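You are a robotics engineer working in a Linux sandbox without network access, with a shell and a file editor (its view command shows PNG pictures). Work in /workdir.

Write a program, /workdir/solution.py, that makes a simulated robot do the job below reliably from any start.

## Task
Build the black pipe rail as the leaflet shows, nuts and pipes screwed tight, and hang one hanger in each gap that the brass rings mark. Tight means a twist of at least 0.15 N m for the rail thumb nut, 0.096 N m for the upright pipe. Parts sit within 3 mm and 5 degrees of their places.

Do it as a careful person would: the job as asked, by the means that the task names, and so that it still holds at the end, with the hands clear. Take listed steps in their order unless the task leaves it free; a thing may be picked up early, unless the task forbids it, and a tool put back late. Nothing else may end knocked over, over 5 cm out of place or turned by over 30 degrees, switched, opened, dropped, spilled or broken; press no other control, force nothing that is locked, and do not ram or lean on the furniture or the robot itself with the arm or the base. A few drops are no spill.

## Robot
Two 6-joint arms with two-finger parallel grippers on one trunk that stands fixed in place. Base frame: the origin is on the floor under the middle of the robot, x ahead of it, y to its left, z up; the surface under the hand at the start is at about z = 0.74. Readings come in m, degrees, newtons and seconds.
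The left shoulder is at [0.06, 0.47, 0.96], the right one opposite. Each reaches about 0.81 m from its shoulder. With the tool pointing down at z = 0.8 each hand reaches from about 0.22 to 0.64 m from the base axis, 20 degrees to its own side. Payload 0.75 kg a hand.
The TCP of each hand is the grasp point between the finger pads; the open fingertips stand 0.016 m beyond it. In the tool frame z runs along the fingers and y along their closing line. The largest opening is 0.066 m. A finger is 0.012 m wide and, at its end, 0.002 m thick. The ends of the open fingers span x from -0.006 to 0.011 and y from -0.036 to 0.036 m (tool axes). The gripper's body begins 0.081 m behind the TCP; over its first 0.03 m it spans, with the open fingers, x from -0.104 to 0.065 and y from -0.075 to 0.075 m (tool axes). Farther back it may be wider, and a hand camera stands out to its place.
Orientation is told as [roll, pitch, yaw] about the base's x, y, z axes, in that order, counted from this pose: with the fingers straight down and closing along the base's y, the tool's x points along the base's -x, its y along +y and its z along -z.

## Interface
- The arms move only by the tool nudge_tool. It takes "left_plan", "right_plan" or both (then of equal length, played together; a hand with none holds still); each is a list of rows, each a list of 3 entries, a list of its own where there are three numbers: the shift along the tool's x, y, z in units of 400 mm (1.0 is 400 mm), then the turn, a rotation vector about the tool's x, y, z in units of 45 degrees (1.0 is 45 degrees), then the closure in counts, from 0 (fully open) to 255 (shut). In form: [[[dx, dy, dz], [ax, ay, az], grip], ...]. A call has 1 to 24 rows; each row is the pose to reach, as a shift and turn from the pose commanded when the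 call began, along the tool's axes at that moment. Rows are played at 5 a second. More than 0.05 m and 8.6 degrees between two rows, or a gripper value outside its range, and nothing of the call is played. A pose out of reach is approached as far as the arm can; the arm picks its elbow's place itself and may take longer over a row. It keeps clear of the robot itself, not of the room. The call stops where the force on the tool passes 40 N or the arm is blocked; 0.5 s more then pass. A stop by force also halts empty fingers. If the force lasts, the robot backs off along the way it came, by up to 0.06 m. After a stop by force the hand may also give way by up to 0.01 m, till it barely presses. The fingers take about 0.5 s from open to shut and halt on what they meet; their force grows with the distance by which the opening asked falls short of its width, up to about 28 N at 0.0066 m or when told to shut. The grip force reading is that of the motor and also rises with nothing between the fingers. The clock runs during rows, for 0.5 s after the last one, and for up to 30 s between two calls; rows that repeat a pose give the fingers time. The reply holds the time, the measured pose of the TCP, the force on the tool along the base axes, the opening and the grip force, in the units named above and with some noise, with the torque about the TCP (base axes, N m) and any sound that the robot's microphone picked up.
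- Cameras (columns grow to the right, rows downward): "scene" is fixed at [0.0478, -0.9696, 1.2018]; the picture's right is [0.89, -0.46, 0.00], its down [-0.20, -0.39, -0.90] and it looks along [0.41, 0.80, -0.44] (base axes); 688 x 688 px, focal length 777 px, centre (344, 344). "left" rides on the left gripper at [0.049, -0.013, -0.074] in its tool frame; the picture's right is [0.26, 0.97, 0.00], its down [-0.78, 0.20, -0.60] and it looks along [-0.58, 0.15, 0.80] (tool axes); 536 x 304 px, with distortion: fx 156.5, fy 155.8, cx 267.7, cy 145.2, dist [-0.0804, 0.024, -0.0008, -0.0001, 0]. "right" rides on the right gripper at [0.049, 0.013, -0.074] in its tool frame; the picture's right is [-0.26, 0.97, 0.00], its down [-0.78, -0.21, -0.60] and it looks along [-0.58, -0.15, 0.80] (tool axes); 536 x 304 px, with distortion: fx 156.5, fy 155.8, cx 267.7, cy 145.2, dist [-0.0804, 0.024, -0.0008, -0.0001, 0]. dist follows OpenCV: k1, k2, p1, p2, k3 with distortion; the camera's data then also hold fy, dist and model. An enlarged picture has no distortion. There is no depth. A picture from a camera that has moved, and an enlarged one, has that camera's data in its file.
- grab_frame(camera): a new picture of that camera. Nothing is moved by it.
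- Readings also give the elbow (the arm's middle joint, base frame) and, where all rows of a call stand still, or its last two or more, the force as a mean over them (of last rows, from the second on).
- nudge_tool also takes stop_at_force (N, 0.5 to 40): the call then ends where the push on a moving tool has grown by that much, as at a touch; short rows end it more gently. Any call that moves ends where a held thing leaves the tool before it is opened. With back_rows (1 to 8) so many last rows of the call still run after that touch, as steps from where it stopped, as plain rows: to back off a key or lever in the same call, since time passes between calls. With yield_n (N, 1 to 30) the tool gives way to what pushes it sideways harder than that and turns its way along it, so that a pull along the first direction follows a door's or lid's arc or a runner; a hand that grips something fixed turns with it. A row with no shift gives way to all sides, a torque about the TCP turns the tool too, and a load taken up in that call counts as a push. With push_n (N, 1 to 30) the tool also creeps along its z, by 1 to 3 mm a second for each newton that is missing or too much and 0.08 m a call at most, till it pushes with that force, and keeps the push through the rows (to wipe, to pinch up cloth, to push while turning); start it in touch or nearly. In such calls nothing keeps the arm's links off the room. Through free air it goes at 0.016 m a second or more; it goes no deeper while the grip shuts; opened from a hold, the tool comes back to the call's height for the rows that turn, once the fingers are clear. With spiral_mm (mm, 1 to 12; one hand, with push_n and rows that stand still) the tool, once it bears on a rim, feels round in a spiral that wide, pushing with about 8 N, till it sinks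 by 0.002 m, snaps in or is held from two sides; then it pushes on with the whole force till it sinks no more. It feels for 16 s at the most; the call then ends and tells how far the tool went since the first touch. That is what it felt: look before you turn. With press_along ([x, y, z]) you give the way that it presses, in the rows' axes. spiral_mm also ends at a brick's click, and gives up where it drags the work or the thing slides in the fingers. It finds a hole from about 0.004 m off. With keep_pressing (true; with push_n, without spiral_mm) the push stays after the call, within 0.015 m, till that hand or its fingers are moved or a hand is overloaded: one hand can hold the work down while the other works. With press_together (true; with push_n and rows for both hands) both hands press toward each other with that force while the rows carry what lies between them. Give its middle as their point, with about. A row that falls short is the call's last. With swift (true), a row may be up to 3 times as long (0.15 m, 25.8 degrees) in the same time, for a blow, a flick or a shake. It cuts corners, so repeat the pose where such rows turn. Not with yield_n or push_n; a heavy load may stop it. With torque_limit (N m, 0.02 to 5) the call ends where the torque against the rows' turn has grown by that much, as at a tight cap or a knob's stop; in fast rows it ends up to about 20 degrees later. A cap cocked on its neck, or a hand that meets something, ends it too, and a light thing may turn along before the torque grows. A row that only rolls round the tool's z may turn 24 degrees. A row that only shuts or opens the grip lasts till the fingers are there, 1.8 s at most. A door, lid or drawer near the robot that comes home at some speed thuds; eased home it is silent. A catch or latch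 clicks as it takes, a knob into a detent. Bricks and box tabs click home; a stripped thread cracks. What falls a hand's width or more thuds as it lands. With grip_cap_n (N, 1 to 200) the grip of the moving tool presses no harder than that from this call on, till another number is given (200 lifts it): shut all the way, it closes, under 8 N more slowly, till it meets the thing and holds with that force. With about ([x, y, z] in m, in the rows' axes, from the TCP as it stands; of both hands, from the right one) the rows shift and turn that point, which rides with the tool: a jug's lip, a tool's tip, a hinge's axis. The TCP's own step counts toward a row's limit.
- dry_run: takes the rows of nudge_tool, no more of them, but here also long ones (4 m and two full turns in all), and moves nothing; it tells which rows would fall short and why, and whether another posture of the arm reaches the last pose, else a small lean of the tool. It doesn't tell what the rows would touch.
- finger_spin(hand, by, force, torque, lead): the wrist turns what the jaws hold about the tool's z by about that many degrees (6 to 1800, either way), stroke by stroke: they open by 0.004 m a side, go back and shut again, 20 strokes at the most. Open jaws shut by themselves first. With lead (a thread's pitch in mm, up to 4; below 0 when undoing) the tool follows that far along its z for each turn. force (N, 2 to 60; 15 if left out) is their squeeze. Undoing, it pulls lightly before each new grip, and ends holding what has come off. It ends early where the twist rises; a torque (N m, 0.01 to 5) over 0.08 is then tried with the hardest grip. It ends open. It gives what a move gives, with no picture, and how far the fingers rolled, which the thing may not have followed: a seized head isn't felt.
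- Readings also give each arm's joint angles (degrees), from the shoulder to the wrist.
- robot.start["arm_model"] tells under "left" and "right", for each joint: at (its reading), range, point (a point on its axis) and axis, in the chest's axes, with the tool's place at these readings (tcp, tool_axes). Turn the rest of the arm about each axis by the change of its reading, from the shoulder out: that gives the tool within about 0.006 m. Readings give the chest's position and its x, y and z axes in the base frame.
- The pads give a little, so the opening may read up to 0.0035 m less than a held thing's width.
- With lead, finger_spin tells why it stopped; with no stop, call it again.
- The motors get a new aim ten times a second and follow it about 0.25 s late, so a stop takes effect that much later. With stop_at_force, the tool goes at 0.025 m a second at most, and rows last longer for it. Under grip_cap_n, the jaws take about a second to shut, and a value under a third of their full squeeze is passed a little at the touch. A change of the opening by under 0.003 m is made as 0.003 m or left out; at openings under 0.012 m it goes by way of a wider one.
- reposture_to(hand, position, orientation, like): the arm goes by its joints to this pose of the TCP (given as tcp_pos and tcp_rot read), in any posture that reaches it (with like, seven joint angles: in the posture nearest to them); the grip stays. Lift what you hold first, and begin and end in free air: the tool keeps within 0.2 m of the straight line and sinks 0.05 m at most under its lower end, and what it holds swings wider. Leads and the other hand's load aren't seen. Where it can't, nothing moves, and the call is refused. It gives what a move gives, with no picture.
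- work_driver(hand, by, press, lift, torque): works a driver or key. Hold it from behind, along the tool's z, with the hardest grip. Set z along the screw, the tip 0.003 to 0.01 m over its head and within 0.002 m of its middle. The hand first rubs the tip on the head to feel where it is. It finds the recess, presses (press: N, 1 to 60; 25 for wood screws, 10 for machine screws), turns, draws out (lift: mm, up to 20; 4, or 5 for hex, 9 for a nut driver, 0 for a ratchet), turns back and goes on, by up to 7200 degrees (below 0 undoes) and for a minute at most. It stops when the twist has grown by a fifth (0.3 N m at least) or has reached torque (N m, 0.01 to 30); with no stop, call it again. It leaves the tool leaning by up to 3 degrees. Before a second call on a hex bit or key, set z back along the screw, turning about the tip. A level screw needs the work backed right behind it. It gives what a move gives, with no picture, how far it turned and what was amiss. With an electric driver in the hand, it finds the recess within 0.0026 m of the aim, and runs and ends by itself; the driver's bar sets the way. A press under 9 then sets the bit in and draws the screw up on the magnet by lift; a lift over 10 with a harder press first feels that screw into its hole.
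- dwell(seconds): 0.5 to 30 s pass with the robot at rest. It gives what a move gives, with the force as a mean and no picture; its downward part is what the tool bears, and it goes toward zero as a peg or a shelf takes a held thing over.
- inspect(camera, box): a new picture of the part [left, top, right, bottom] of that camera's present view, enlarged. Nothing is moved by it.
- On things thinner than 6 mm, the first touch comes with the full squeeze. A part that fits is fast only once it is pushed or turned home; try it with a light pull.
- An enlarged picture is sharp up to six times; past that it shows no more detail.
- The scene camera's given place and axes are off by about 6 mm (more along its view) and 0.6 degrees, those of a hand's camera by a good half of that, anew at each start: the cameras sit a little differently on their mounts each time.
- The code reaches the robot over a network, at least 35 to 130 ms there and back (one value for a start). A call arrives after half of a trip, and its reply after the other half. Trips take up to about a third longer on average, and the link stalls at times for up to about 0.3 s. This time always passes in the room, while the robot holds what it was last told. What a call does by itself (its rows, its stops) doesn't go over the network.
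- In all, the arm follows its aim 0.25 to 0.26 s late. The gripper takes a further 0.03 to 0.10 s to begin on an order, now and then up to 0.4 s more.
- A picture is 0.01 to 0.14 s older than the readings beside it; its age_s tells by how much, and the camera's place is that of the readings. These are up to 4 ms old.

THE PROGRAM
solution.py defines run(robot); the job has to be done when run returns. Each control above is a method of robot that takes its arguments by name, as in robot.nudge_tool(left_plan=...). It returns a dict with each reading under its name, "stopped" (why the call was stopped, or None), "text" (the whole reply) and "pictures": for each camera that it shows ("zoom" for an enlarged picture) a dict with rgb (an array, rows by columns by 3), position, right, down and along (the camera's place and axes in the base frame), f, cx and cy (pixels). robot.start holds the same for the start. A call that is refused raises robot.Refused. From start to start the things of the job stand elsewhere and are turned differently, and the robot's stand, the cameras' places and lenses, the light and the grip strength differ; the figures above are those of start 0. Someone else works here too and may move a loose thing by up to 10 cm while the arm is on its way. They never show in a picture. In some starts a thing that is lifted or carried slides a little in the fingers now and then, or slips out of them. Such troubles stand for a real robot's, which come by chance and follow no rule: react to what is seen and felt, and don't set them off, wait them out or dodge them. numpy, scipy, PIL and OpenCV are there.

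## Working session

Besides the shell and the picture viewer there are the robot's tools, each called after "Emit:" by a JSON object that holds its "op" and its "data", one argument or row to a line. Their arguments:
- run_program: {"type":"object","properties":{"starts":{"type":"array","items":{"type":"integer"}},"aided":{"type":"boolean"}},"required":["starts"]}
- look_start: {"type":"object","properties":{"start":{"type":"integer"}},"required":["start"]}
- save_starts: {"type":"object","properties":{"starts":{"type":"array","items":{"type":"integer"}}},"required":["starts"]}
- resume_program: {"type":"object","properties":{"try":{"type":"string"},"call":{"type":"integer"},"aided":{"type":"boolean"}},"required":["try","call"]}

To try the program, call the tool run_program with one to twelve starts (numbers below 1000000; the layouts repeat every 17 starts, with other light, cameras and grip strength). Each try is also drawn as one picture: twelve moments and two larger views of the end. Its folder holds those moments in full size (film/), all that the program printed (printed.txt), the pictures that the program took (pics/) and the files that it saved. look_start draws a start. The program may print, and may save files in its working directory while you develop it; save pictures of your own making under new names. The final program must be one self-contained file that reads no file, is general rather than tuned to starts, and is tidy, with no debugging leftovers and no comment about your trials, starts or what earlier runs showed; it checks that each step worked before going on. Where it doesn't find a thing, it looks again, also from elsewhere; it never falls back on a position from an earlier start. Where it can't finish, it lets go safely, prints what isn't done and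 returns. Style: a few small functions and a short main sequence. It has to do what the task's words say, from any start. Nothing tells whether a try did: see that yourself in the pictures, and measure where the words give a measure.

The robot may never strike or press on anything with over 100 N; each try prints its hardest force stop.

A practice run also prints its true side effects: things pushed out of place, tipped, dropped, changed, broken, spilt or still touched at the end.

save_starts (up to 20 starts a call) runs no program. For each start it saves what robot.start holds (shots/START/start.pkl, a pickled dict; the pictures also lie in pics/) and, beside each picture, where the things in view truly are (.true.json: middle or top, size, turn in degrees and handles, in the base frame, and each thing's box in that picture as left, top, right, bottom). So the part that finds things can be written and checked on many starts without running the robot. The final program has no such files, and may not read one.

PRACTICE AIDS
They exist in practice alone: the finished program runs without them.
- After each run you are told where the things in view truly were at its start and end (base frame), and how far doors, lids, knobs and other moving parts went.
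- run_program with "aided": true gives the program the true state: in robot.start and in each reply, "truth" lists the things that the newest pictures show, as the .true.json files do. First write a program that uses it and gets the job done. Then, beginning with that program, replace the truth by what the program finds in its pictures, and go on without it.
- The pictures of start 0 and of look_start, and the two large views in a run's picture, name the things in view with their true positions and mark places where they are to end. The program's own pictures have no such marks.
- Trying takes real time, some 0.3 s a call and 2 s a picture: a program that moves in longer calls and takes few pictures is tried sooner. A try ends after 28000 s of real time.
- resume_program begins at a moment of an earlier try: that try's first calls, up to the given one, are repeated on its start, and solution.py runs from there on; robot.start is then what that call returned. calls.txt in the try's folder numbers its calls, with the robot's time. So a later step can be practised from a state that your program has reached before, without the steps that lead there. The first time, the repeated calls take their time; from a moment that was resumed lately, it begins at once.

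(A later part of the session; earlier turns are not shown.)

```bash
cd /workdir; wc -l dev/*.py; cat dev/geo.py dev/parts.py
```

```text
   239 dev/arm.py
    21 dev/cal0.py
    43 dev/cal1.py
    11 dev/cal2.py
    23 dev/cal3.py
    31 dev/cal4.py
    16 dev/d1.py
    33 dev/d2.py
    17 dev/data.py
    39 dev/dbg.py
    75 dev/drag.py
    52 dev/exp.py
    13 dev/find.py
    10 dev/fs.py
   265 dev/geo.py
     8 dev/go.py
    12 dev/j1.py
     7 dev/j2.py
    12 dev/j3.py
    32 dev/kin.py
    29 dev/lay.py
   203 dev/left.py
    23 dev/main.py
    57 dev/parts.py
    11 dev/pic.py
     9 dev/plot.py
     5 dev/r1.py
    34 dev/rec.py
   262 dev/see.py
   212 dev/see_old.py
     7 dev/showlog.py
    16 dev/t1.py
    22 dev/t10.py
    30 dev/t11.py
    10 dev/t12.py
    13 dev/t13.py
     7 dev/t14.py
    16 dev/t15.py
    26 dev/t16.py
     6 dev/t17.py
    10 dev/t18.py
     6 dev/t19.py
    13 dev/t2.py
    28 dev/t20.py
    13 dev/t21.py
    16 dev/t22.py
    16 dev/t23.py
     7 dev/t24.py
    16 dev/t25.py
    17 dev/t26.py
    23 dev/t27.py
     7 dev/t28.py
     9 dev/t29.py
    13 dev/t3.py
     6 dev/t30.py
    12 dev/t31.py
     8 dev/t32.py
    14 dev/t33.py
    21 dev/t34.py
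    19 dev/t35.py
    21 dev/t4.py
    15 dev/t5.py
    23 dev/t6.py
    12 dev/t7.py
    13 dev/t8.py
     9 dev/t9.py
   300 dev/task.py
    12 dev/v1.py
    13 dev/v2.py
    12 dev/v3.py
    21 dev/v4.py
     7 dev/v5.py
    14 dev/v6.py
    32 dev/v7.py
    18 dev/v8.py
     5 dev/v9.py
    12 dev/views.py
    57 dev/vis0.py
  2827 total
import cv2
import numpy as np
from numpy.linalg import inv, norm
from scipy.spatial import ConvexHull
from scipy.spatial.transform import Rotation

MM = 0.001
DEG = np.pi / 180


# ---------------------------------------------------------------- poses

def pose(x=0.0, y=0.0, z=0.0, roll=0.0, pitch=0.0, yaw=0.0):
    """A 4 x 4 pose from metres and degrees about the fixed x, y and z axes."""
    T = np.eye(4)
    T[:3, :3] = Rotation.from_euler("xyz", [roll, pitch, yaw], degrees=True).as_matrix()
    T[:3, 3] = x, y, z
    return T


def from_vector(v):
    """A pose from a shift and a rotation vector."""
    T = np.eye(4)
    T[:3, :3] = cv2.Rodrigues(np.array(v[3:], float))[0]
    T[:3, 3] = v[:3]
    return T


def to_vector(T):
    return np.r_[T[:3, 3], Rotation.from_matrix(T[:3, :3]).as_rotvec()]


def apply(T, points):
    return np.asarray(points) @ T[:3, :3].T + T[:3, 3]


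def unit(v):
    return v / (norm(v, axis=-1, keepdims=True) + 1e-12)


def yaw_of(T):
    return np.arctan2(T[1, 0], T[0, 0]) / DEG


def level(T):
    return pose(*T[:3, 3], yaw=yaw_of(T))


def above(T, mm):
    return pose(z=mm * MM) @ T


DOWN = pose(pitch=180)


# ---------------------------------------------------------------- shapes

class Shape:
    """Edges, rods whose outline depends on the eye, and convex solids that hide things.

    An edge is a point, its tangent and, if it shows only against the background, the normals of its two faces."""

    def __init__(self, edges=(), rods=(), solids=()):
        self.edges = np.reshape(edges, (-1, 4, 3))
        self.rods = list(rods)
        self.solids = list(solids)

    def __add__(self, other):
        return Shape(np.r_[self.edges, other.edges], self.rods + other.rods, self.solids + other.solids)

    def at(self, T):
        edges = self.edges @ T[:3, :3].T + np.outer([1, 0, 0, 0], T[:3, 3])
        return Shape(edges, [(apply(T, axis), r) for axis, r in self.rods], [planes @ inv(T) for planes in self.solids])

    def outline(self, eye):
        """All edge points and tangents for an eye, hidden ones included."""
        edges = [self.edges[((eye - self.edges[:, :1]) * self.edges[:, 2:]).sum(2).prod(1) <= 0, :2]]
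        for axis, r in self.rods:
            along = unit(axis[-1] - axis[0])
            out = eye - axis[0] - (eye - axis[0]) @ along * along
            c = min(r / norm(out), 1.0)
            for side in (1, -1):
                rim = r * (c * unit(out) + side * np.sqrt(1 - c * c) * np.cross(along, unit(out)))
                edges.append(np.stack([axis + rim, np.broadcast_to(along, axis.shape)], 1))
        edges = np.concatenate(edges)
        return edges[:, 0], edges[:, 1]

    def points(self):
        """Points all over the shape."""
        return self.outline(np.array([1.0, 1.0, 9.0]))[0]

    def distance(self, points):
        """How near the nearest of the points comes to the solids."""
        return min((points @ planes[:, :3].T + planes[:, 3]).max(1).min() for planes in self.solids)

    def hides(self, points, eye):
        """Which of the points lie behind one of the solids."""
        hidden = np.zeros(len(points), bool)
        rays = unit(eye - points)
        for planes in self.solids:
            depth = points @ planes[:, :3].T + planes[:, 3] + 0.1 * MM
            slope = rays @ planes[:, :3].T + 1e-12
            enter = np.where(slope < 0, -depth / slope, 0).max(1)
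            leave = np.where(slope > 0, -depth / slope, np.inf).min(1)
            hidden |= np.minimum(leave, norm(eye - points, axis=1)) > np.maximum(enter, 0)
        return hidden


def solid(corners):
    return Shape(solids=[np.unique(ConvexHull(np.array(corners) * MM).equations.round(9), axis=0)])


def line(*corners, step=3, face=0):
    """Straight edges through the corners; like all shapes, given in mm. They may run round a face that looks up (1) or down (-1)."""
    edges = []
    for a, b in zip(np.array(corners[:-1], float), np.array(corners[1:], float)):
        n = max(round(norm(b - a) / step), 1)
        normals = (0, 0, face), np.cross(b - a, (0, 0, face))
        edges += [(MM * (a + (b - a) * (k + 0.5) / n), unit(b - a), *normals) for k in range(n)]
    return Shape(edges)


def circle(r, z, x=0, y=0, n=48):
    a = np.arange(n) * 2 * np.pi / n
    c, s = np.cos(a), np.sin(a)
    return Shape(np.stack([MM * np.c_[x + r * c, y + r * s, z + 0 * c], np.c_[-s, c, 0 * c], *np.zeros((2, n, 3))], 1))


def rod(r, z0, z1, x=0, y=0, n=10):
    """An upright cylinder without its rims."""
    axis = MM * np.c_[np.full(n, x), np.full(n, y), z0 + (z1 - z0) * (np.arange(n) + 0.5) / n]
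    return Shape(rods=[(axis, r * MM)]) + solid([p for z in (z0, z1) for p in circle(r, z, x, y, 24).edges[:, 0] / MM])


def plank(length, width, thickness, step):
    """A board with its top at z = 0 and the edges of that top."""
    top = [(length / 2 * i, width / 2 * j, 0) for i, j in ((1, 1), (-1, 1), (-1, -1), (1, -1), (1, 1))]
    return line(*top, step=step, face=1) + solid(top + [(x, y, -thickness) for x, y, _ in top])


def strip(right, left, thickness):
    """A flat strip about z = 0 between two chains of corners."""
    edges = [line(*[(x, y, face * thickness / 2) for x, y in chain[::face]], face=face)
             for chain in (right, left[::-1]) for face in (1, -1)]
    return join(edges + [solid([(x, y, z * thickness / 2) for x, y in right[k:k + 2] + left[k:k + 2] for z in (1, -1)])
                         for k in range(len(right) - 1)])


def join(shapes):
    return sum(shapes, Shape())


# ---------------------------------------------------------------- pictures

class Picture:
    """An undistorted picture, the camera's pose, and what stands in its way (in the camera's frame)."""

    def __init__(self, shot, camera, screen=Shape()):
        self.rgb, self.camera, self.screen = shot["rgb"], camera, screen
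        self.f, self.centre = shot["f"], np.array([shot["cx"], shot["cy"]]) - 0.5
        r, g, b = cv2.split(cv2.GaussianBlur(self.rgb.astype(np.float32), (0, 0), 0.8))
        grey = 0.3 * r + 0.59 * g + 0.11 * b
        colour = cv2.merge([grey, 1.5 * (r - g), 0.75 * ((r + g) / 2 - b)])
        scale = 8 * (cv2.dilate(grey, np.ones((9, 9))) + 30)[..., None]
        gx, gy = cv2.Sobel(colour, -1, 1, 0) / scale, cv2.Sobel(colour, -1, 0, 1) / scale
        self.tensor = cv2.merge([(gx * gx).sum(2), (gx * gy).sum(2), (gy * gy).sum(2)])

    def pixels(self, points):
        local = (points - self.camera[:3, 3]) @ self.camera[:3, :3]
        return self.centre + self.f * local[..., :2] / np.maximum(local[..., 2:], 1e-4)

    def normals(self, points, tangents):
        t = unit(self.pixels(points + 0.1 * MM * tangents) - self.pixels(points))
        return np.stack([t[..., 1], -t[..., 0]], -1)

    def shows(self, points):
        uv = self.pixels(points)
        seen = ((uv > 2) & (uv < np.array(self.rgb.shape[1::-1]) - 3)).all(1)
        seen[seen] = ~self.screen.hides(apply(inv(self.camera), points[seen]), np.zeros(3))
        return seen

    def edges(self, shape, T):
        """The shape's edge points and tangents, in its own frame, that show with the shape at T."""
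        eye = apply(inv(T), self.camera[:3, 3])
        points, tangents = shape.outline(eye)
        seen = self.shows(apply(T, points))
        seen[seen] = ~shape.hides(points[seen], eye)
        return points[seen], tangents[seen]

    def contrast(self, uv, n):
        """How strong an edge with the normal n is at the pixels uv."""
        xx, xy, yy = np.moveaxis(cv2.remap(self.tensor, uv.astype(np.float32), None, cv2.INTER_LINEAR), -1, 0)
        across = xx * n[..., 0] ** 2 + 2 * xy * n[..., 0] * n[..., 1] + yy * n[..., 1] ** 2
        return np.sqrt(np.maximum(across - 3 * (xx + yy - across), 0))

    def nearest_edges(self, uv, n, reach):
        """The offset along n of the best edge near each pixel, and its weight."""
        d = np.arange(-reach - 1, reach + 1.1, 0.5)
        s = self.contrast(uv[:, None] + d[:, None] * n[:, None], n[:, None])
        before, here, after = s[:, :-2], s[:, 1:-1], s[:, 2:]
        weight = ((here > before) & (here >= after)) * edge_worth(here)
        best = np.arange(len(uv)), (weight * np.exp(-(d[1:-1] / reach) ** 2)).argmax(1)
        bend = np.minimum(before[best] - 2 * here[best] + after[best], -1e-9)
        return d[1:-1][best[1]] + np.clip(0.25 * (before[best] - after[best]) / bend, -0.5, 0.5), weight[best]


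def edge_worth(contrast):
    return contrast ** 2 / (contrast ** 2 + 0.03 ** 2)


def match(picture, shape, T, reach):
    """Pairs the shape's edge points with edges of the picture: points, pixels, normals and weights."""
    points, tangents = picture.edges(shape, T)
    if not len(points):
        return points, np.zeros((0, 2)), np.zeros((0, 2)), np.zeros(0)
    uv, n = picture.pixels(apply(T, points)), picture.normals(apply(T, points), tangents @ T[:3, :3].T)
    offset, weight = picture.nearest_edges(uv, n, reach)
    return points, uv + offset[:, None] * n, n, weight


def adjust(misses, weights, x, spread, reach):
    """Robust least squares of the pixel misses(x), with x held near zero by its spread. Gives x and its covariance."""
    for _ in range(3):
        r = misses(x)
        J = np.array([(misses(x + 1e-3 * step) - r) / 1e-3 for step in np.diag(spread)]).T
        w = 0.5 * weights / (1 + (3 * r / reach) ** 2) ** 2
        information = J.T @ (J * w[:, None]) + np.eye(len(x))
        x = x - spread * np.linalg.solve(information, J.T @ (w * r) + x / spread)
    return x, inv(information) * np.outer(spread, spread)


def refine(pictures, shape, guess, spread, reaches=(6, 4, 3, 2, 2)):
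    """The pose near the guess at which the shape's edges lie on those of the pictures, and the share that do."""
    x, spread = np.zeros(6), np.array(spread) * np.repeat([MM, DEG], 3)
    for reach in reaches:
        pairs = [match(picture, shape, guess @ from_vector(x), reach) for picture in pictures]
        weights = np.concatenate([pair[3] for pair in pairs])

        def misses(x):
            T = guess @ from_vector(x)
            return np.concatenate([((picture.pixels(apply(T, points)) - uv) * n).sum(1)
                                   for picture, (points, uv, n, _) in zip(pictures, pairs)])
        x, _ = adjust(misses, weights, x, spread, reach)
    return guess @ from_vector(x), (weights * (abs(misses(x)) < 1.2)).sum() / max(len(weights), 20)


def scores(picture, shape, T, shifts):
    """How well the shape fits the picture at T plus each of the shifts."""
    points, tangents = picture.edges(shape, T)
    if len(points) < 10:
        return np.zeros(len(shifts))
    points, tangents = apply(T, points), tangents @ T[:3, :3].T
    n = picture.normals(points, tangents)
    return np.concatenate([edge_worth(picture.contrast(picture.pixels(points + some[:, None]), n)).sum(1)
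                           for some in np.array_split(shifts, len(shifts) // 4000 + 1)])


def search(pictures, shape, guess, span, turns=(0,), step=None):
    """The best pose on a grid of shifts within span (mm along the guess's axes) and of turns about its z."""
    step = step or max(1.5 * norm(p.camera[:3, 3] - guess[:3, 3]) / p.f / MM for p in pictures)
    grid = np.meshgrid(*[np.arange(-(s // step), s // step + 1) * step * MM for s in span])
    shifts = np.stack(grid, -1).reshape(-1, 3) @ guess[:3, :3].T
    table = np.array([sum(scores(p, shape, guess @ pose(yaw=turn), shifts) for p in pictures) for turn in turns])
    turn, shift = np.unravel_index(table.argmax(), table.shape)
    return pose(*shifts[shift]) @ guess @ pose(yaw=turns[turn])
from geo import *

# ---------------------------------------------------------------- the parts, each with its origin under its middle

TABLE = 0.74
TRAY = 0.744
BOARD = 0.021
SEAT = 0.0012
POST = 0.125
STUD = 0.028


def finger(side, gap):
    """One finger in the tool frame: the edges near its tip and its bulk."""
    def out(points):
        return [(x, side * (y + gap / 2 / MM), z) for x, y, z in points]
    blade = [(9.2, -0.3, 17), (-2.3, -0.3, 17), (9.2, 3, 17), (-2.3, 3, 17), (20, 4, -36), (20, 26, -36),
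             (-29, 6, -58), (-29, 34, -58)]
    root = [(x, y, z) for x, z in ((20, -36), (29, -48), (29, -58), (24, -80), (-29, -80), (-29, -58)) for y in (6, 35)]
    edges = line(*out([(8.2, 0, 16), (-1.6, 0, 16), (-14.3, 3.4, -20)]), step=2) + line(*out([(8.2, 2.3, 16), (15.6, 17.5, -20)]))
    return edges, solid(out(blade)) + solid(out(root))


def fingers(gap):
    return finger(1, gap)[1] + finger(-1, gap)[1]


def stud(x, y):
    return rod(3, 0, 20, x, y, n=8) + circle(2, 22.2, x, y, n=12)


PLANK = plank(339.4, 139.4, 20, step=6)
BASE = PLANK + join(stud(x, y) for x in (-125, 125) for y in (-28, 28))
FLANGE = (circle(38, 0) + circle(38, 5) + rod(38, 0, 5, n=2) + rod(13.9, 5, 17, n=4) + circle(13.9, 17, n=32)
          + circle(10.15, 17, n=32) + circle(3.55, 5, 0, 28, n=20) + circle(3.55, 5, 0, -28, n=20))
NUT = circle(11.6, 21) + circle(3.3, 21, n=24) + rod(11.6, 10, 21, n=5) + circle(11.6, 10, n=32) + rod(7.9, 0, 10, n=4)
COLLAR = circle(12.85, 20) + circle(9.2, 20) + rod(12.85, 0, 20) + circle(12.85, 0, n=32)
PIPE = rod(8.4, 1.5, 148, n=30) + circle(6.9, 150, n=32) + circle(8.4, 1.5, n=20)
BRACE = (plank(295.7, 44, 10, step=5) + circle(9.6, 0, 125) + circle(9.6, 0, -125)).at(pose(z=10 * MM))
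PALM = solid([(x, y, z) for x in (-104, 65) for y in (-75, 75) for z in (-81, -300)])
CAMERA = solid([(x, y, z) for x in (25, 75) for y in (-38, 38) for z in (-62, -100)])


def band(r, z0, z1, x=0):
    return rod(r, z0, z1, x, n=(z1 - z0 + 1) // 2) + circle(r, z0, x, n=24) + circle(r, z1, x, n=24)


RINGS = join(band(10.3, z - 1, z + 1) for z in range(-64, 65, 32))
TUBE = rod(8.4, -98, 98, n=50) + RINGS + join(band(13, z, z + 6) for z in (-104, 98)) + rod(11.4, -117, -104) + rod(11.4, 104, 117)
RAIL = TUBE.at(pose(z=28 * MM, pitch=90)) + band(13.8, 0, 14, 125) + band(13.8, 0, 14, -125)

ARC = np.linspace(-38, 180, 11) * DEG
BOW = strip([(-5, 49), (-69, 21), (-75, 14), (-75, 0), (75, 0), (75, 14), (69, 21), (5, 49)],
            [(0, 41), (-66, 14), (-68, 12), (-68, 6), (68, 6), (68, 12), (66, 14), (0, 41)], 5)
HOOK = strip([(5, 49), (3, 59.5), *zip(18 * np.cos(ARC), 87 + 18 * np.sin(ARC))],
             [(-5, 49), (-3, 63), *zip(12.5 * np.cos(ARC), 87 + 12.5 * np.sin(ARC))], 5)
HANGER = (BOW + HOOK).at(pose(roll=90))
```

```bash
cd /workdir; cat dev/arm.py
```

```text
from parts import *

# ---------------------------------------------------------------- an arm

OPEN = 0.066
JOINTS = [0, 1, 3, 4, 5, 6]
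PLAY = np.array([0.2, 0.72, 0.3, 0.13, 0.17, 0.28])    # degrees that a joint's aim leads it by, for its friction
SAG = np.array([0, 0.19, 0.16, 0, 0, 0])               # degrees a joint gives for each N m of the arm's weight
ERROR_SPREAD = np.r_[[3, 1, 1, 4, 3, 4], [4 * MM] * 3, [0.35 * DEG] * 3]


class Trouble(Exception):
    """A step did not work."""


def camera_pose(shot):
    T = pose(*shot["position"])
    T[:3, :3] = Rotation.from_matrix(np.array([shot["right"], shot["down"], shot["along"]]).T).as_matrix()
    return T


class Arm:
    """An arm with its camera. Poses are true ones: the joints' and the camera mount's errors are taken out."""

    def __init__(self, robot, side):
        self.robot, self.side = robot, side
        model, chest = robot.start["arm_model"][side], np.array(robot.start["chest position"])
        self.axes = unit(np.array(model["axis"])[JOINTS])
        self.pivots = np.array(model["point"])[JOINTS] + chest
        self.limits = np.array(model["range"])[JOINTS]
        self.rest = np.array(model["at"])[JOINTS]
        self.rest_tool = pose(*(model["tcp"] + chest))
        self.rest_tool[:3, :3] = Rotation.from_matrix(np.array(model["tool_axes"]).T).as_matrix()
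        self.lens = robot.start["pictures"][side]
        self.mount = inv(self.rest_tool) @ camera_pose(self.lens)
        self.mount[:3, 3] = 0.0486, np.copysign(0.0129, self.mount[1, 3]), -0.074
        self.lens_offset = self.lens["position"] - (self.rest_tool @ self.mount)[:3, 3]
        self.errors = np.zeros(12)
        self.angles, self.slack, self.closure, self.still = self.rest.copy(), np.zeros(6), 0, True
        self.note(robot.start)

    # kinematics

    def chain(self, angles):
        """The tool's pose, and the joints' axes and pivots."""
        T, axes, pivots = np.eye(4), [], []
        for axis, pivot, turn in zip(self.axes, self.pivots, (angles - self.rest) * DEG):
            axes.append(T[:3, :3] @ axis)
            pivots.append(apply(T, pivot))
            joint = from_vector(np.r_[0, 0, 0, axis * turn])
            joint[:3, 3] = pivot - joint[:3, :3] @ pivot
            T = T @ joint
        return T @ self.rest_tool, np.array(axes), np.array(pivots)

    def solve(self, goal, angles):
        """The joint angles near the given ones that bring the tool to the goal, or None."""
        for _ in range(40):
            T, axes, pivots = self.chain(angles)
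            miss = np.r_[goal[:3, 3] - T[:3, 3], to_vector(goal @ inv(T))[3:]]
            if abs(miss).max() < 1e-6:
                return angles
            step = np.linalg.lstsq(np.c_[np.cross(axes, T[:3, 3] - pivots), axes].T, miss, rcond=None)[0] / DEG
            angles = (angles + step * min(1, 25 / abs(step).max()) + 180) % 360 - 180
            angles[2] = max(angles[2], 5)
        return None

    def angles_for(self, goal, near=None):
        """The readings at which the tool truly is at the goal, or None."""
        if near is None:
            near = np.array([self.heading(apply(goal, (0, 0, -0.2))) * self.axes[0, 2], 30, 80, 0, 60, 0])
            near[5] = yaw_of(inv(self.chain(near)[0]) @ goal) * np.sign(self.axes[5] @ self.rest_tool[:3, 2])
        angles = self.solve(goal, near + self.errors[:6])
        if angles is not None and angles[4] < 0:
            angles = self.solve(goal, angles * (1, 1, 1, 1, -1, 1) + (0, 0, 0, 180, 0, 180) + 0.01)
        if angles is not None and (abs(angles - self.errors[:6] - self.limits.mean(1)) < np.ptp(self.limits, axis=1) / 2 - 2).all():
            return angles - self.errors[:6]
        return None

    def sag(self, angles):
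        T, axes, pivots = self.chain(angles)
        weights = [((pivots[1] + pivots[2]) / 2, 7.8), ((pivots[2] + pivots[4]) / 2, 8.8), (apply(T, [0, 0, -0.12]), 7.8)]
        moments = [sum(np.cross(p - pivots[j], [0, 0, -w]) @ axes[j] for p, w in weights[j - 1:]) for j in (1, 2)]
        return SAG * np.r_[0, moments, 0, 0, 0]

    @property
    def tool(self):
        return self.chain(self.angles + self.errors[:6])[0]

    def camera(self, angles, errors):
        return self.chain(angles + errors[:6])[0] @ from_vector(errors[6:]) @ self.mount

    # readings

    def note(self, reply):
        self.reply, self.gap = reply, reply[self.side + "_finger_gap"]
        self.force, self.twist = np.array(reply[self.side + "_force"]), reply[self.side + "_moment"][2]
        read = pose(*reply[self.side + "_tcp_pos"], *reply[self.side + "_tcp_rot"]) @ DOWN
        self.note_pose(read, np.array(reply[self.side + "_joint angles"])[JOINTS])

    def note_pose(self, read, rough):
        fine = self.solve(read, rough)
        angles = rough if fine is None or abs(fine - rough).max() > 1 else fine
        self.slack = np.clip(self.slack - (angles - self.angles), -PLAY, PLAY)
        self.angles = angles

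    def settle(self):
        if not self.still:
            self.note(self.robot.dwell(seconds=0.5))
            self.still = True

    def look(self, points=None, margin=10 * MM, load=Shape()):
        """A picture of these points and a margin round them, or of the whole view; load is what the hand holds."""
        self.settle()
        box = [0, 0, *self.lens["rgb"].shape[1::-1]]
        if points is not None:
            local = apply(inv(self.camera(self.angles, self.errors)), np.reshape(points, (-1, 3)))
            local[:, 2] = np.maximum(local[:, 2], 0.4 * norm(local, axis=1))
            uv = cv2.projectPoints(local, np.zeros(3), np.zeros(3), np.diag([1.0, 1, 1]), np.array(self.lens["dist"]))[0]
            uv = uv[:, 0] * self.lens["f"] + [self.lens["cx"], self.lens["cy"]]
            half = np.maximum(np.ptp(uv, axis=0) / 2 + margin * self.lens["f"] / local[:, 2].min(), 26)
            half = np.minimum(half, np.array(box[2:]) / 2)
            middle = np.clip((uv.min(0) + uv.max(0)) / 2, half, box[2:] - half)
            box = [int(v) for v in np.r_[middle - half, middle + half]]
        shot = self.robot.inspect(camera=self.side, box=box)["pictures"]["zoom"]
        self.note_pose(pose(*-self.lens_offset) @ camera_pose(shot) @ inv(self.mount), self.angles)
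        screen = (fingers(self.gap) + load).at(inv(from_vector(self.errors[6:]) @ self.mount))
        picture = Picture(shot, self.camera(self.angles, self.errors), screen)
        picture.angles = self.angles
        return picture

    # motion

    def play(self, aims, **options):
        """Sends rows: the joints' aims, without the sag."""
        start = self.angles + self.slack
        origin = inv(self.chain(start - self.sag(start))[0])
        steps = [to_vector(origin @ self.chain(aim - self.sag(aim))[0]) for aim in aims]
        rows = [[list(step[:3] / 0.4), list(step[3:] / DEG / 45), self.closure] for step in steps]
        reply = self.robot.nudge_tool(**{self.side + "_plan": rows}, **options)
        self.slack, self.still = aims[-1] - self.angles, False
        self.note(reply)
        return reply["stopped"]

    def follow(self, path, **options):
        """Moves through the joint angles of the path; each joint's aim leads it by its play."""
        for first in range(0, len(path), 24):
            aims, here, slack = [], self.angles, self.slack
            for angles in path[first:first + 24]:
                slack = np.clip(slack + 2 * PLAY * (angles - here) / 0.15, -PLAY, PLAY)
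                aims.append(angles + slack)
                here = angles
            stopped = self.play(aims, **options)
            if stopped:
                return stopped
        return None

    def path_to(self, goal, step=30 * MM):
        """Joint angles along the straight line to the goal."""
        start, end, path = self.tool[:3, 3], self.angles_for(goal), []
        if end is None:
            raise Trouble(f"the {self.side} hand does not reach {goal[:3, 3].round(3)}")
        turns = [self.chain(self.angles + (end - self.angles) * k / 8)[0] for k in range(9)]
        turn = 8 * max(norm(to_vector(inv(a) @ b)[3:]) for a, b in zip(turns, turns[1:])) / DEG
        n = int(max(norm(goal[:3, 3] - start) / step, turn / min(6.5, step / MM / 2))) + 1
        for share in np.arange(1, n + 1) / n:
            rough = self.angles + (end - self.angles) * share
            T = self.chain(rough + self.errors[:6])[0]
            T[:3, 3] = start + (goal[:3, 3] - start) * share
            angles = self.angles_for(T, rough)
            path.append(rough if angles is None else angles)
        return path

    def move(self, goal, step=30 * MM, **options):
        return self.follow(self.path_to(goal, step), **options)

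    def drawn_in(self, T):
        """The pose, moved toward the shoulder as far as is needed to reach it."""
        wrist = apply(T, [0, 0, -0.2]) - self.pivots[1]
        over = max(norm(wrist[:2]) - np.sqrt(0.595 ** 2 - wrist[2] ** 2), 0)
        return pose(*-over * unit(wrist[:2])) @ T

    def travel(self, goal, height):
        """Goes up to that height, across, and down to the goal."""
        for T in (self.tool, goal):
            if T[2, 3] < height - 5 * MM:
                self.move(self.drawn_in(pose(z=height - T[2, 3]) @ T))
        self.move(goal)

    def heading(self, point):
        return np.arctan2(*(point[:2] - self.pivots[0, :2])[::-1]) / DEG

    def miss(self, goal):
        """How far the tool is off the goal: across and up in mm, and turned in degrees."""
        shift = (goal[:3, 3] - self.tool[:3, 3]) / MM
        return np.array([norm(shift[:2]), abs(shift[2]), norm(to_vector(inv(self.tool) @ goal)[3:]) / DEG])

    def arrive(self, goal, within=(0.7, 1.0, 0.8), back=(0, 0, 1)):
        """Comes to the goal from behind, briskly and with every joint moving, again and again until it is that near."""
        end = self.angles_for(goal)
        away = self.angles_for(pose(*18 * MM * np.array(back)) @ goal, end) - end
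        away += np.copysign(0.9, away)
        self.move(self.chain(end + away + self.errors[:6])[0])
        aim = end - np.copysign(PLAY, away)
        for k in range(12):
            self.play([aim + away] * 3 + [aim + away / 2, aim])
            if (self.miss(goal) < within).all():
                return
            aim = self.angles + self.slack + (end - self.angles) * max(1 / (k + 1), 0.4)

    def step(self, shift, rows=1, **options):
        """Goes on by a short way, with no allowance for play."""
        change = self.angles_for(pose(*shift) @ self.tool, self.angles) - self.angles
        return self.play([self.angles + self.slack + change * (k + 1) / rows for k in range(rows)], **options)

    def trace(self, goals):
        """Steps through the poses, each time making up for the last miss. Tells whether it kept to them."""
        for goal in goals:
            for _ in range(4):
                angles = self.angles_for(goal, self.angles)
                if angles is None or self.play([angles + self.slack]):
                    return False
                print(' %.1f,%.1f'%tuple(self.miss(goal)[:2]),end='')
                if self.miss(goal)[:2].max() < 1.8:
                    break
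            print(';',end='')
            if self.miss(goal)[:2].max() > 5:
                return False
        return True

    def roll(self, turn, pace=22, **options):
        """Turns the last joint alone."""
        n = int(abs(turn) / pace) + 1
        return self.play([self.angles + self.slack + np.r_[0, 0, 0, 0, 0, turn * (k + 1) / n] for k in range(n)], **options)

    def grip(self, gap, **options):
        """Opens or shuts the fingers to this gap."""
        self.closure = int(np.clip(255 * (1 - gap / 0.0648), 0, 255))
        self.play([self.angles + self.slack] * 2, **options)
        return self.gap
```

```bash
cd /workdir; cat dev/see.py
```

```text
from collections import namedtuple
from arm import *

# ---------------------------------------------------------------- finding things

def SEEN(arm,*a): getattr(arm.robot,'seen',lambda *a:0)(*a)
CELL = 2 * MM
AREA = np.stack(np.meshgrid(np.arange(0.16, 0.70, CELL), np.arange(-0.70, 0.50, CELL), indexing="ij"), -1)


def top_view(picture, z):
    """What the picture shows on the level z of the work area, as multiples of the table's colour; NaN where unseen."""
    points = np.dstack([AREA, np.full(AREA.shape[:2], z)])
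    colours = cv2.remap(picture.rgb, picture.pixels(points).astype(np.float32), None, cv2.INTER_LINEAR) + 4.0
    seen = picture.shows(points.reshape(-1, 3)).reshape(AREA.shape[:2])
    green = (colours[..., 1] - colours[..., 0])[seen]
    table = np.median(colours[seen][green >= np.percentile(green, 85)], axis=0)
    return np.where(seen[..., None], colours / table, np.nan)


def warmth(colours):
    return (colours[..., 0] - colours[..., 2]) / (colours[..., 0] + colours[..., 2])


def oak(colours):
    return np.clip((warmth(colours) - 0.21) / 0.05, -1, 1)


def brass(colours):
    return np.maximum(warmth(colours) - 0.25, 0) / 0.15


def black(colours):
    return np.clip((0.6 - colours.max(-1)) / 0.15, -1, 1)


def bare(colours):
    return (colours[..., 0] < 1.07 * colours[..., 1]) & (colours[..., 1] > 0.45)


Look = namedtuple("Look", "shape cue floor heights size yaws turns")
ANY_WAY = range(-90, 90, 5)
LOOKS = {"base": Look(PLANK, oak, TABLE + BOARD, [0], (0.34, 0.14), ANY_WAY, [0]),
         "brace": Look(BRACE, oak, TRAY + 0.014, [0.01], (0.296, 0.044), ANY_WAY, [-2, 0, 2]),
         "flange": Look(FLANGE, black, TRAY, [0.005], (0.066, 0.066), [0], ANY_WAY),
         "pipe": Look(PIPE, black, TRAY, [0.035, 0.09, 0.145], (0.014, 0.014), [0], [0]),
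         "collar": Look(COLLAR, brass, TRAY, [0.013], (0.02, 0.02), [0], [0]),
         "nut": Look(NUT, brass, TRAY, [0.013], (0.02, 0.02), [0], [0]),
         "rail": Look(RAIL, black, TRAY, [0.028], (0.27, 0.018), ANY_WAY, [-2, 0, 2])}


def beyond_box(points, length, width):
    return np.maximum(abs(points[..., 0]) - length / 2, abs(points[..., 1]) - width / 2)


def cells_in(T):
    """The cells of the work area in the frame T."""
    return (AREA - T[:2, 3]) @ T[:2, :2]


def box_sums(values, length, width, yaw):
    """For each cell, the sum of the values under a box round it, in square metres."""
    n = int(np.hypot(length, width) / 2 / CELL)
    near = np.dstack(np.mgrid[-n:n + 1, -n:n + 1]) * CELL @ pose(yaw=yaw)[:2, :2]
    box = np.clip(0.5 - beyond_box(near, length, width) / CELL, 0, 1)
    return cv2.filter2D(values, -1, box * length * width / box.sum(), borderType=cv2.BORDER_REPLICATE)


def standout(values, length, width, yaw, rim=0.024):
    """For each cell, by how much the values under a box exceed those round the box."""
    inner, outer = (box_sums(values, length + more, width + more, yaw) for more in (0, rim))
    return inner / (length * width) - (outer - inner) / (rim * (length + width + rim))


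def spots(picture, look, where=True):
    """Yields the rough poses at which a part's colour stands out, the surest first."""
    levels = [np.nan_to_num(look.cue(top_view(picture, look.floor + height))) for height in look.heights]
    table = np.array([np.min([standout(level, *look.size, yaw) for level in levels], axis=0) for yaw in look.yaws]) * where
    while table.max() > 0.6:
        k, i, j = np.unravel_index(table.argmax(), table.shape)
        T = pose(*AREA[i, j], look.floor, yaw=look.yaws[k])
        yield T
        table[:, beyond_box(cells_in(T), *look.size) < look.size[1] / 2] = 0


def spot_base(picture):
    """The base as one picture shows it, or None."""
    for T in spots(picture, LOOKS["base"]):
        T, share = refine([picture], PLANK, T, (15, 15, 15, 3, 3, 3), (12, 8, 6, 4, 3, 2))
        if share > 0.75:
            return T
    return None


def bare_table(pictures):
    return np.any([bare(top_view(picture, TABLE + 3 * MM)) for picture in pictures], axis=0)


def tabletop(pictures):
    """The cells within the table's outline."""
    green = cv2.morphologyEx(bare_table(pictures).astype(np.uint8), cv2.MORPH_OPEN, np.ones((7, 7)))
    return cv2.fillConvexPoly(green, cv2.convexHull(cv2.findNonZero(green)), 1) > 0


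def clutter(pictures, base):
    """1 for each cell where no picture shows the bare table or the base."""
    free = bare_table(pictures) | (beyond_box(cells_in(base), 0.352, 0.152) < 0)
    edge = np.argmax(free[:, abs(AREA[0, :, 1] + 0.15) < 0.15].mean(1) > 0.5)
    free[:edge + 2] = AREA[:edge + 2, :, 0] > max(AREA[edge, 0, 0] - 0.04, 0.2)
    return cv2.morphologyEx(1.0 - free, cv2.MORPH_OPEN, np.ones((5, 5)))


def hand_pose(x, y, z, yaw=0.0, tilt=0.0, roll=0.0):
    """The fingers point down, tilted away from the camera's side; at yaw 0 they close along y."""
    return pose(x, y, z, roll, -tilt, yaw) @ DOWN


def views_over(arm, base, aside, lean, count=8):
    """Poses within reach, turned in all sorts of ways, with the camera above the base or that far toward the shoulder."""
    random, views = np.random.default_rng(0), []
    for _ in range(4000):
        leaning = len(views) * 2.4 + random.normal() * 10 * aside
        T = hand_pose(0, 0, 0, random.uniform(-180, 180), lean * np.cos(leaning) - 10, 1.1 * lean * np.sin(leaning))
        eye = apply(base, [random.uniform(-0.12, 0.12), 0, random.uniform(0.25, 0.31)])
        eye[:2] += random.uniform(0.5, 1) * aside * unit(arm.pivots[0, :2] - eye[:2])
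        T[:3, 3] = eye - (T @ arm.mount)[:3, 3]
        ends = apply(inv(T @ arm.mount) @ base, [(0.15, 0, 0), (-0.15, 0, 0)])
        in_view = (abs(ends[:, 0]) < 1.2 * ends[:, 2]) & (abs(ends[:, 1] / ends[:, 2] + 0.45) < 0.4)
        angles = arm.angles_for(T) if in_view.any() and T[0, 3] < 0.54 and T[2, 3] > 0.94 + aside / 8 else None
        if angles is not None and angles[2] > 25 and abs(angles[3]) < 60:
            views.append((angles[5], T))
        if len(views) == count:
            break
    return [T for _, T in sorted(views, key=lambda view: view[0])]


def facing(point, eye):
    """A pose at the point whose z looks at the eye."""
    T = pose(*point)
    T[:3, :3] = Rotation.align_vectors([eye - point], [(0, 0, 1)])[0].as_matrix()
    return T


def sight_ends(arm, work, base):
    """Close pictures of the work's ends, each with the work's pose as the camera has it."""
    whole = arm.look()
    if work is BASE:
        T = spot_base(whole)
    else:
        T = fit([whole], work, base, 50, range(-8, 9, 2), (8, 8, 15, 5, 5, 3), facing(apply(base, (0, 0, 0.04)), whole.camera[:3, 3]))[0]
    points = np.zeros((0, 3)) if T is None else whole.edges(work, T)[0]
    ends = [points[end * points[:, 0] > 0.07] for end in (1, -1)]
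    pictures = [arm.look(apply(T, end), 15 * MM) for end in ends if len(end) > 20]
    if not pictures:
        return []
    T, share = refine(pictures, work, T, (8, 8, 8, 3, 3, 2), (10, 6, 4, 3, 2))
    SEEN(arm,pictures[0],work,T,share)
    return [(picture, inv(picture.camera) @ T) for picture in pictures if share > 0.58]


def sight_fingers(arm):
    """A picture of the open fingers, their edges, and the tool's pose as the camera has it."""
    tips = join(finger(side, arm.gap)[0] for side in (1, -1))
    picture = arm.look(apply(arm.tool, [(0, 0.04, 0.02), (0, -0.04, 0.02), (0, 0, -0.02)]))
    picture.screen = Shape()
    T, share = refine([picture], tips, search([picture], tips, arm.tool, (12, 12, 12), step=0.8), (2, 2, 2, 0.3, 0.3, 0.3))
    SEEN(arm,picture,tips,T,share)
    arm.errors[6:9] += to_vector(inv(T) @ arm.tool)[:3]
    return picture, tips, inv(picture.camera) @ T


def fit_errors(arm, tips, sightings, work, base):
    """Sets the arm's errors so that all pictures agree. Gives the base's pose."""
    pictures = [tips[0]] + [picture for picture, _ in sightings]
    shapes = [tips[1]] + [work] * len(sightings)
    poses = [tips[0].camera @ tips[2]] + [picture.camera @ T for picture, T in sightings]
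    poses[1:] = [T @ pose(yaw=180 * (T[:2, 0] @ base[:2, 0] < 0)) for T in poses[1:]]

    def place(x):
        for picture in pictures:
            picture.camera = arm.camera(picture.angles, x[:12])
        return [arm.chain(tips[0].angles + x[:6])[0]] + [base @ pose(*x[12:15], yaw=x[15])] * len(sightings)

    x = np.zeros(16)
    for reaches in ((300, 30, 8), (6,), (4,), (3,)):
        pairs = [match(*triple, reaches[-1]) for triple in zip(pictures, shapes, poses)]
        weights = np.concatenate([pair[3] for pair in pairs])

        def misses(x):
            return np.concatenate([((picture.pixels(apply(T, points)) - uv) * n).sum(1)
                                   for picture, T, (points, uv, n, _) in zip(pictures, place(x), pairs)])
        for reach in reaches:
            x, cov = adjust(misses, weights, x, np.r_[ERROR_SPREAD, 0.03, 0.03, 1 * MM, 3], reach)
        poses = place(x)
    arm.errors = x[:12]
    e=x[:12].copy(); e[6:]*=np.repeat([1e3,1/DEG],3); print('cal',len(sightings),np.percentile(abs(misses(x))[weights>.5],[50,75,90]).round(2),e.round(2),(x[12:]*[1e3,1e3,1e3,1]).round(1))
    return poses[1]


def calibrate(arm, work, base, aside=0.0, lean=25):
    """Looks at the work from many sides to learn the arm's errors. Gives the base's pose as this arm has it."""
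    sightings, tips = [], None
    for view in views_over(arm, base, aside, lean):
        arm.travel(view, 0.94 + aside / 4)
        tips = tips or sight_fingers(arm)
        sightings += sight_ends(arm, work, base)
    if len(sightings) < 7:
        raise Trouble("the base is not seen well")
    return fit_errors(arm, tips, sightings, work, pose(*base[:2, 3], TABLE + BOARD, yaw=yaw_of(base)))


SURVEY = [(0.36, -0.08, 15), (0.36, -0.28, 15), (0.52, -0.24, -30), (0.44, -0.48, -30), (0.36, -0.40, 15),
          (0.24, -0.52, 105), (0.36, -0.52, 105), (0.48, -0.52, 105), (0.40, -0.12, 105)]


def fit(pictures, shape, guess, span, turns=(0,), spread=(5, 5, 5, 3, 3, 4), pivot=None):
    """The shape's pose within span mm of the guess and the share of its edges found. Span, turns and spread go by the pivot's axes."""
    inner = np.eye(4) if pivot is None else inv(pivot) @ guess
    T = search(pictures, shape.at(inner), guess @ inv(inner), (span, span, 0), turns)
    T, share = refine(pictures, shape.at(inner), T, spread, (10, 6, 4, 3, 2, 2))
    return T @ inner, share


def sight(arm, shape, guess, span=12, details=None, load=Shape(), **options):
    """Takes a close picture of the shape, or one of each set of points in details, and fits it there."""
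    pictures = [arm.look(apply(guess, points), (span + 3) * MM, load) for points in details or [shape.points()]]
    T, share = fit(pictures, shape, guess, span, **options)
    for k,p in enumerate(pictures): SEEN(arm,p,shape,T,share,k+1-len(pictures))
    return T, share


def survey(arm, base):
    """Looks at all that the arm can reach. Gives the pictures and the loose parts, each as its name and pose."""
    pictures, things = [], []
    posts = np.minimum(*[norm(cells_in(base) - (x, 0), axis=-1) for x in (POST, -POST)])
    for x, y, yaw in SURVEY:
        arm.travel(hand_pose(x, y, 1.02, yaw, -15), 1.02)
        pictures.append(arm.look())
        near = (norm(AREA - pictures[-1].camera[:2, 3], axis=-1) < 0.25) & (AREA[..., 0] > 0.2) & (AREA[..., 1] < 0) & (posts > 0.046)
        for name, look in list(LOOKS.items())[1:-1]:
            for guess in spots(pictures[-1], look, near):
                aboard = beyond_box(apply(inv(base), guess[:3, 3]), 0.34, 0.14) < 0
                known = any(norm(T[:2, 3] - guess[:2, 3]) < 0.018 for _, T in things)
                if known or aboard and look.cue is not brass:
                    continue
                guess[2, 3] = base[2, 3] if aboard else guess[2, 3]
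                T, share = sight(arm, look.shape, guess, turns=look.turns)
                if share > 0.62 and abs(T[2, 3] - guess[2, 3]) < (0.005 if name == "pipe" else 0.012):
                    things.append((name, T))
    print('survey',' '.join('%s(%d,%d)'%(n[0],*T[:2,3]*1e3) for n,T in sorted(things,key=lambda t:t[0])))
    return pictures, things


def find_base(arm, guess):
    """Looks for the base from above, first where it was. Of its two like poses, gives the one nearer to the guess."""
    for x, y, yaw in [(*guess[:2, 3], (yaw_of(guess) + 145) % 180 - 40), (0.38, -0.14, 0), (0.42, -0.16, 105), (0.4, -0.3, 105)]:
        arm.travel(arm.drawn_in(hand_pose(x, y, 1.02, yaw, -5)), 1.02)
        T = spot_base(arm.look())
        if T is not None:
            T = pose(*T[:2, 3], guess[2, 3], yaw=yaw_of(T) + 180 * (T[:2, 0] @ guess[:2, 0] < 0))
            return level(refine([arm.look(apply(T, PLANK.points()))], BASE, T, (8, 8, 0.5, 0.05, 0.05, 3), (12, 8, 6, 4, 3, 2))[0])
    raise Trouble("the base is not to be seen")
```

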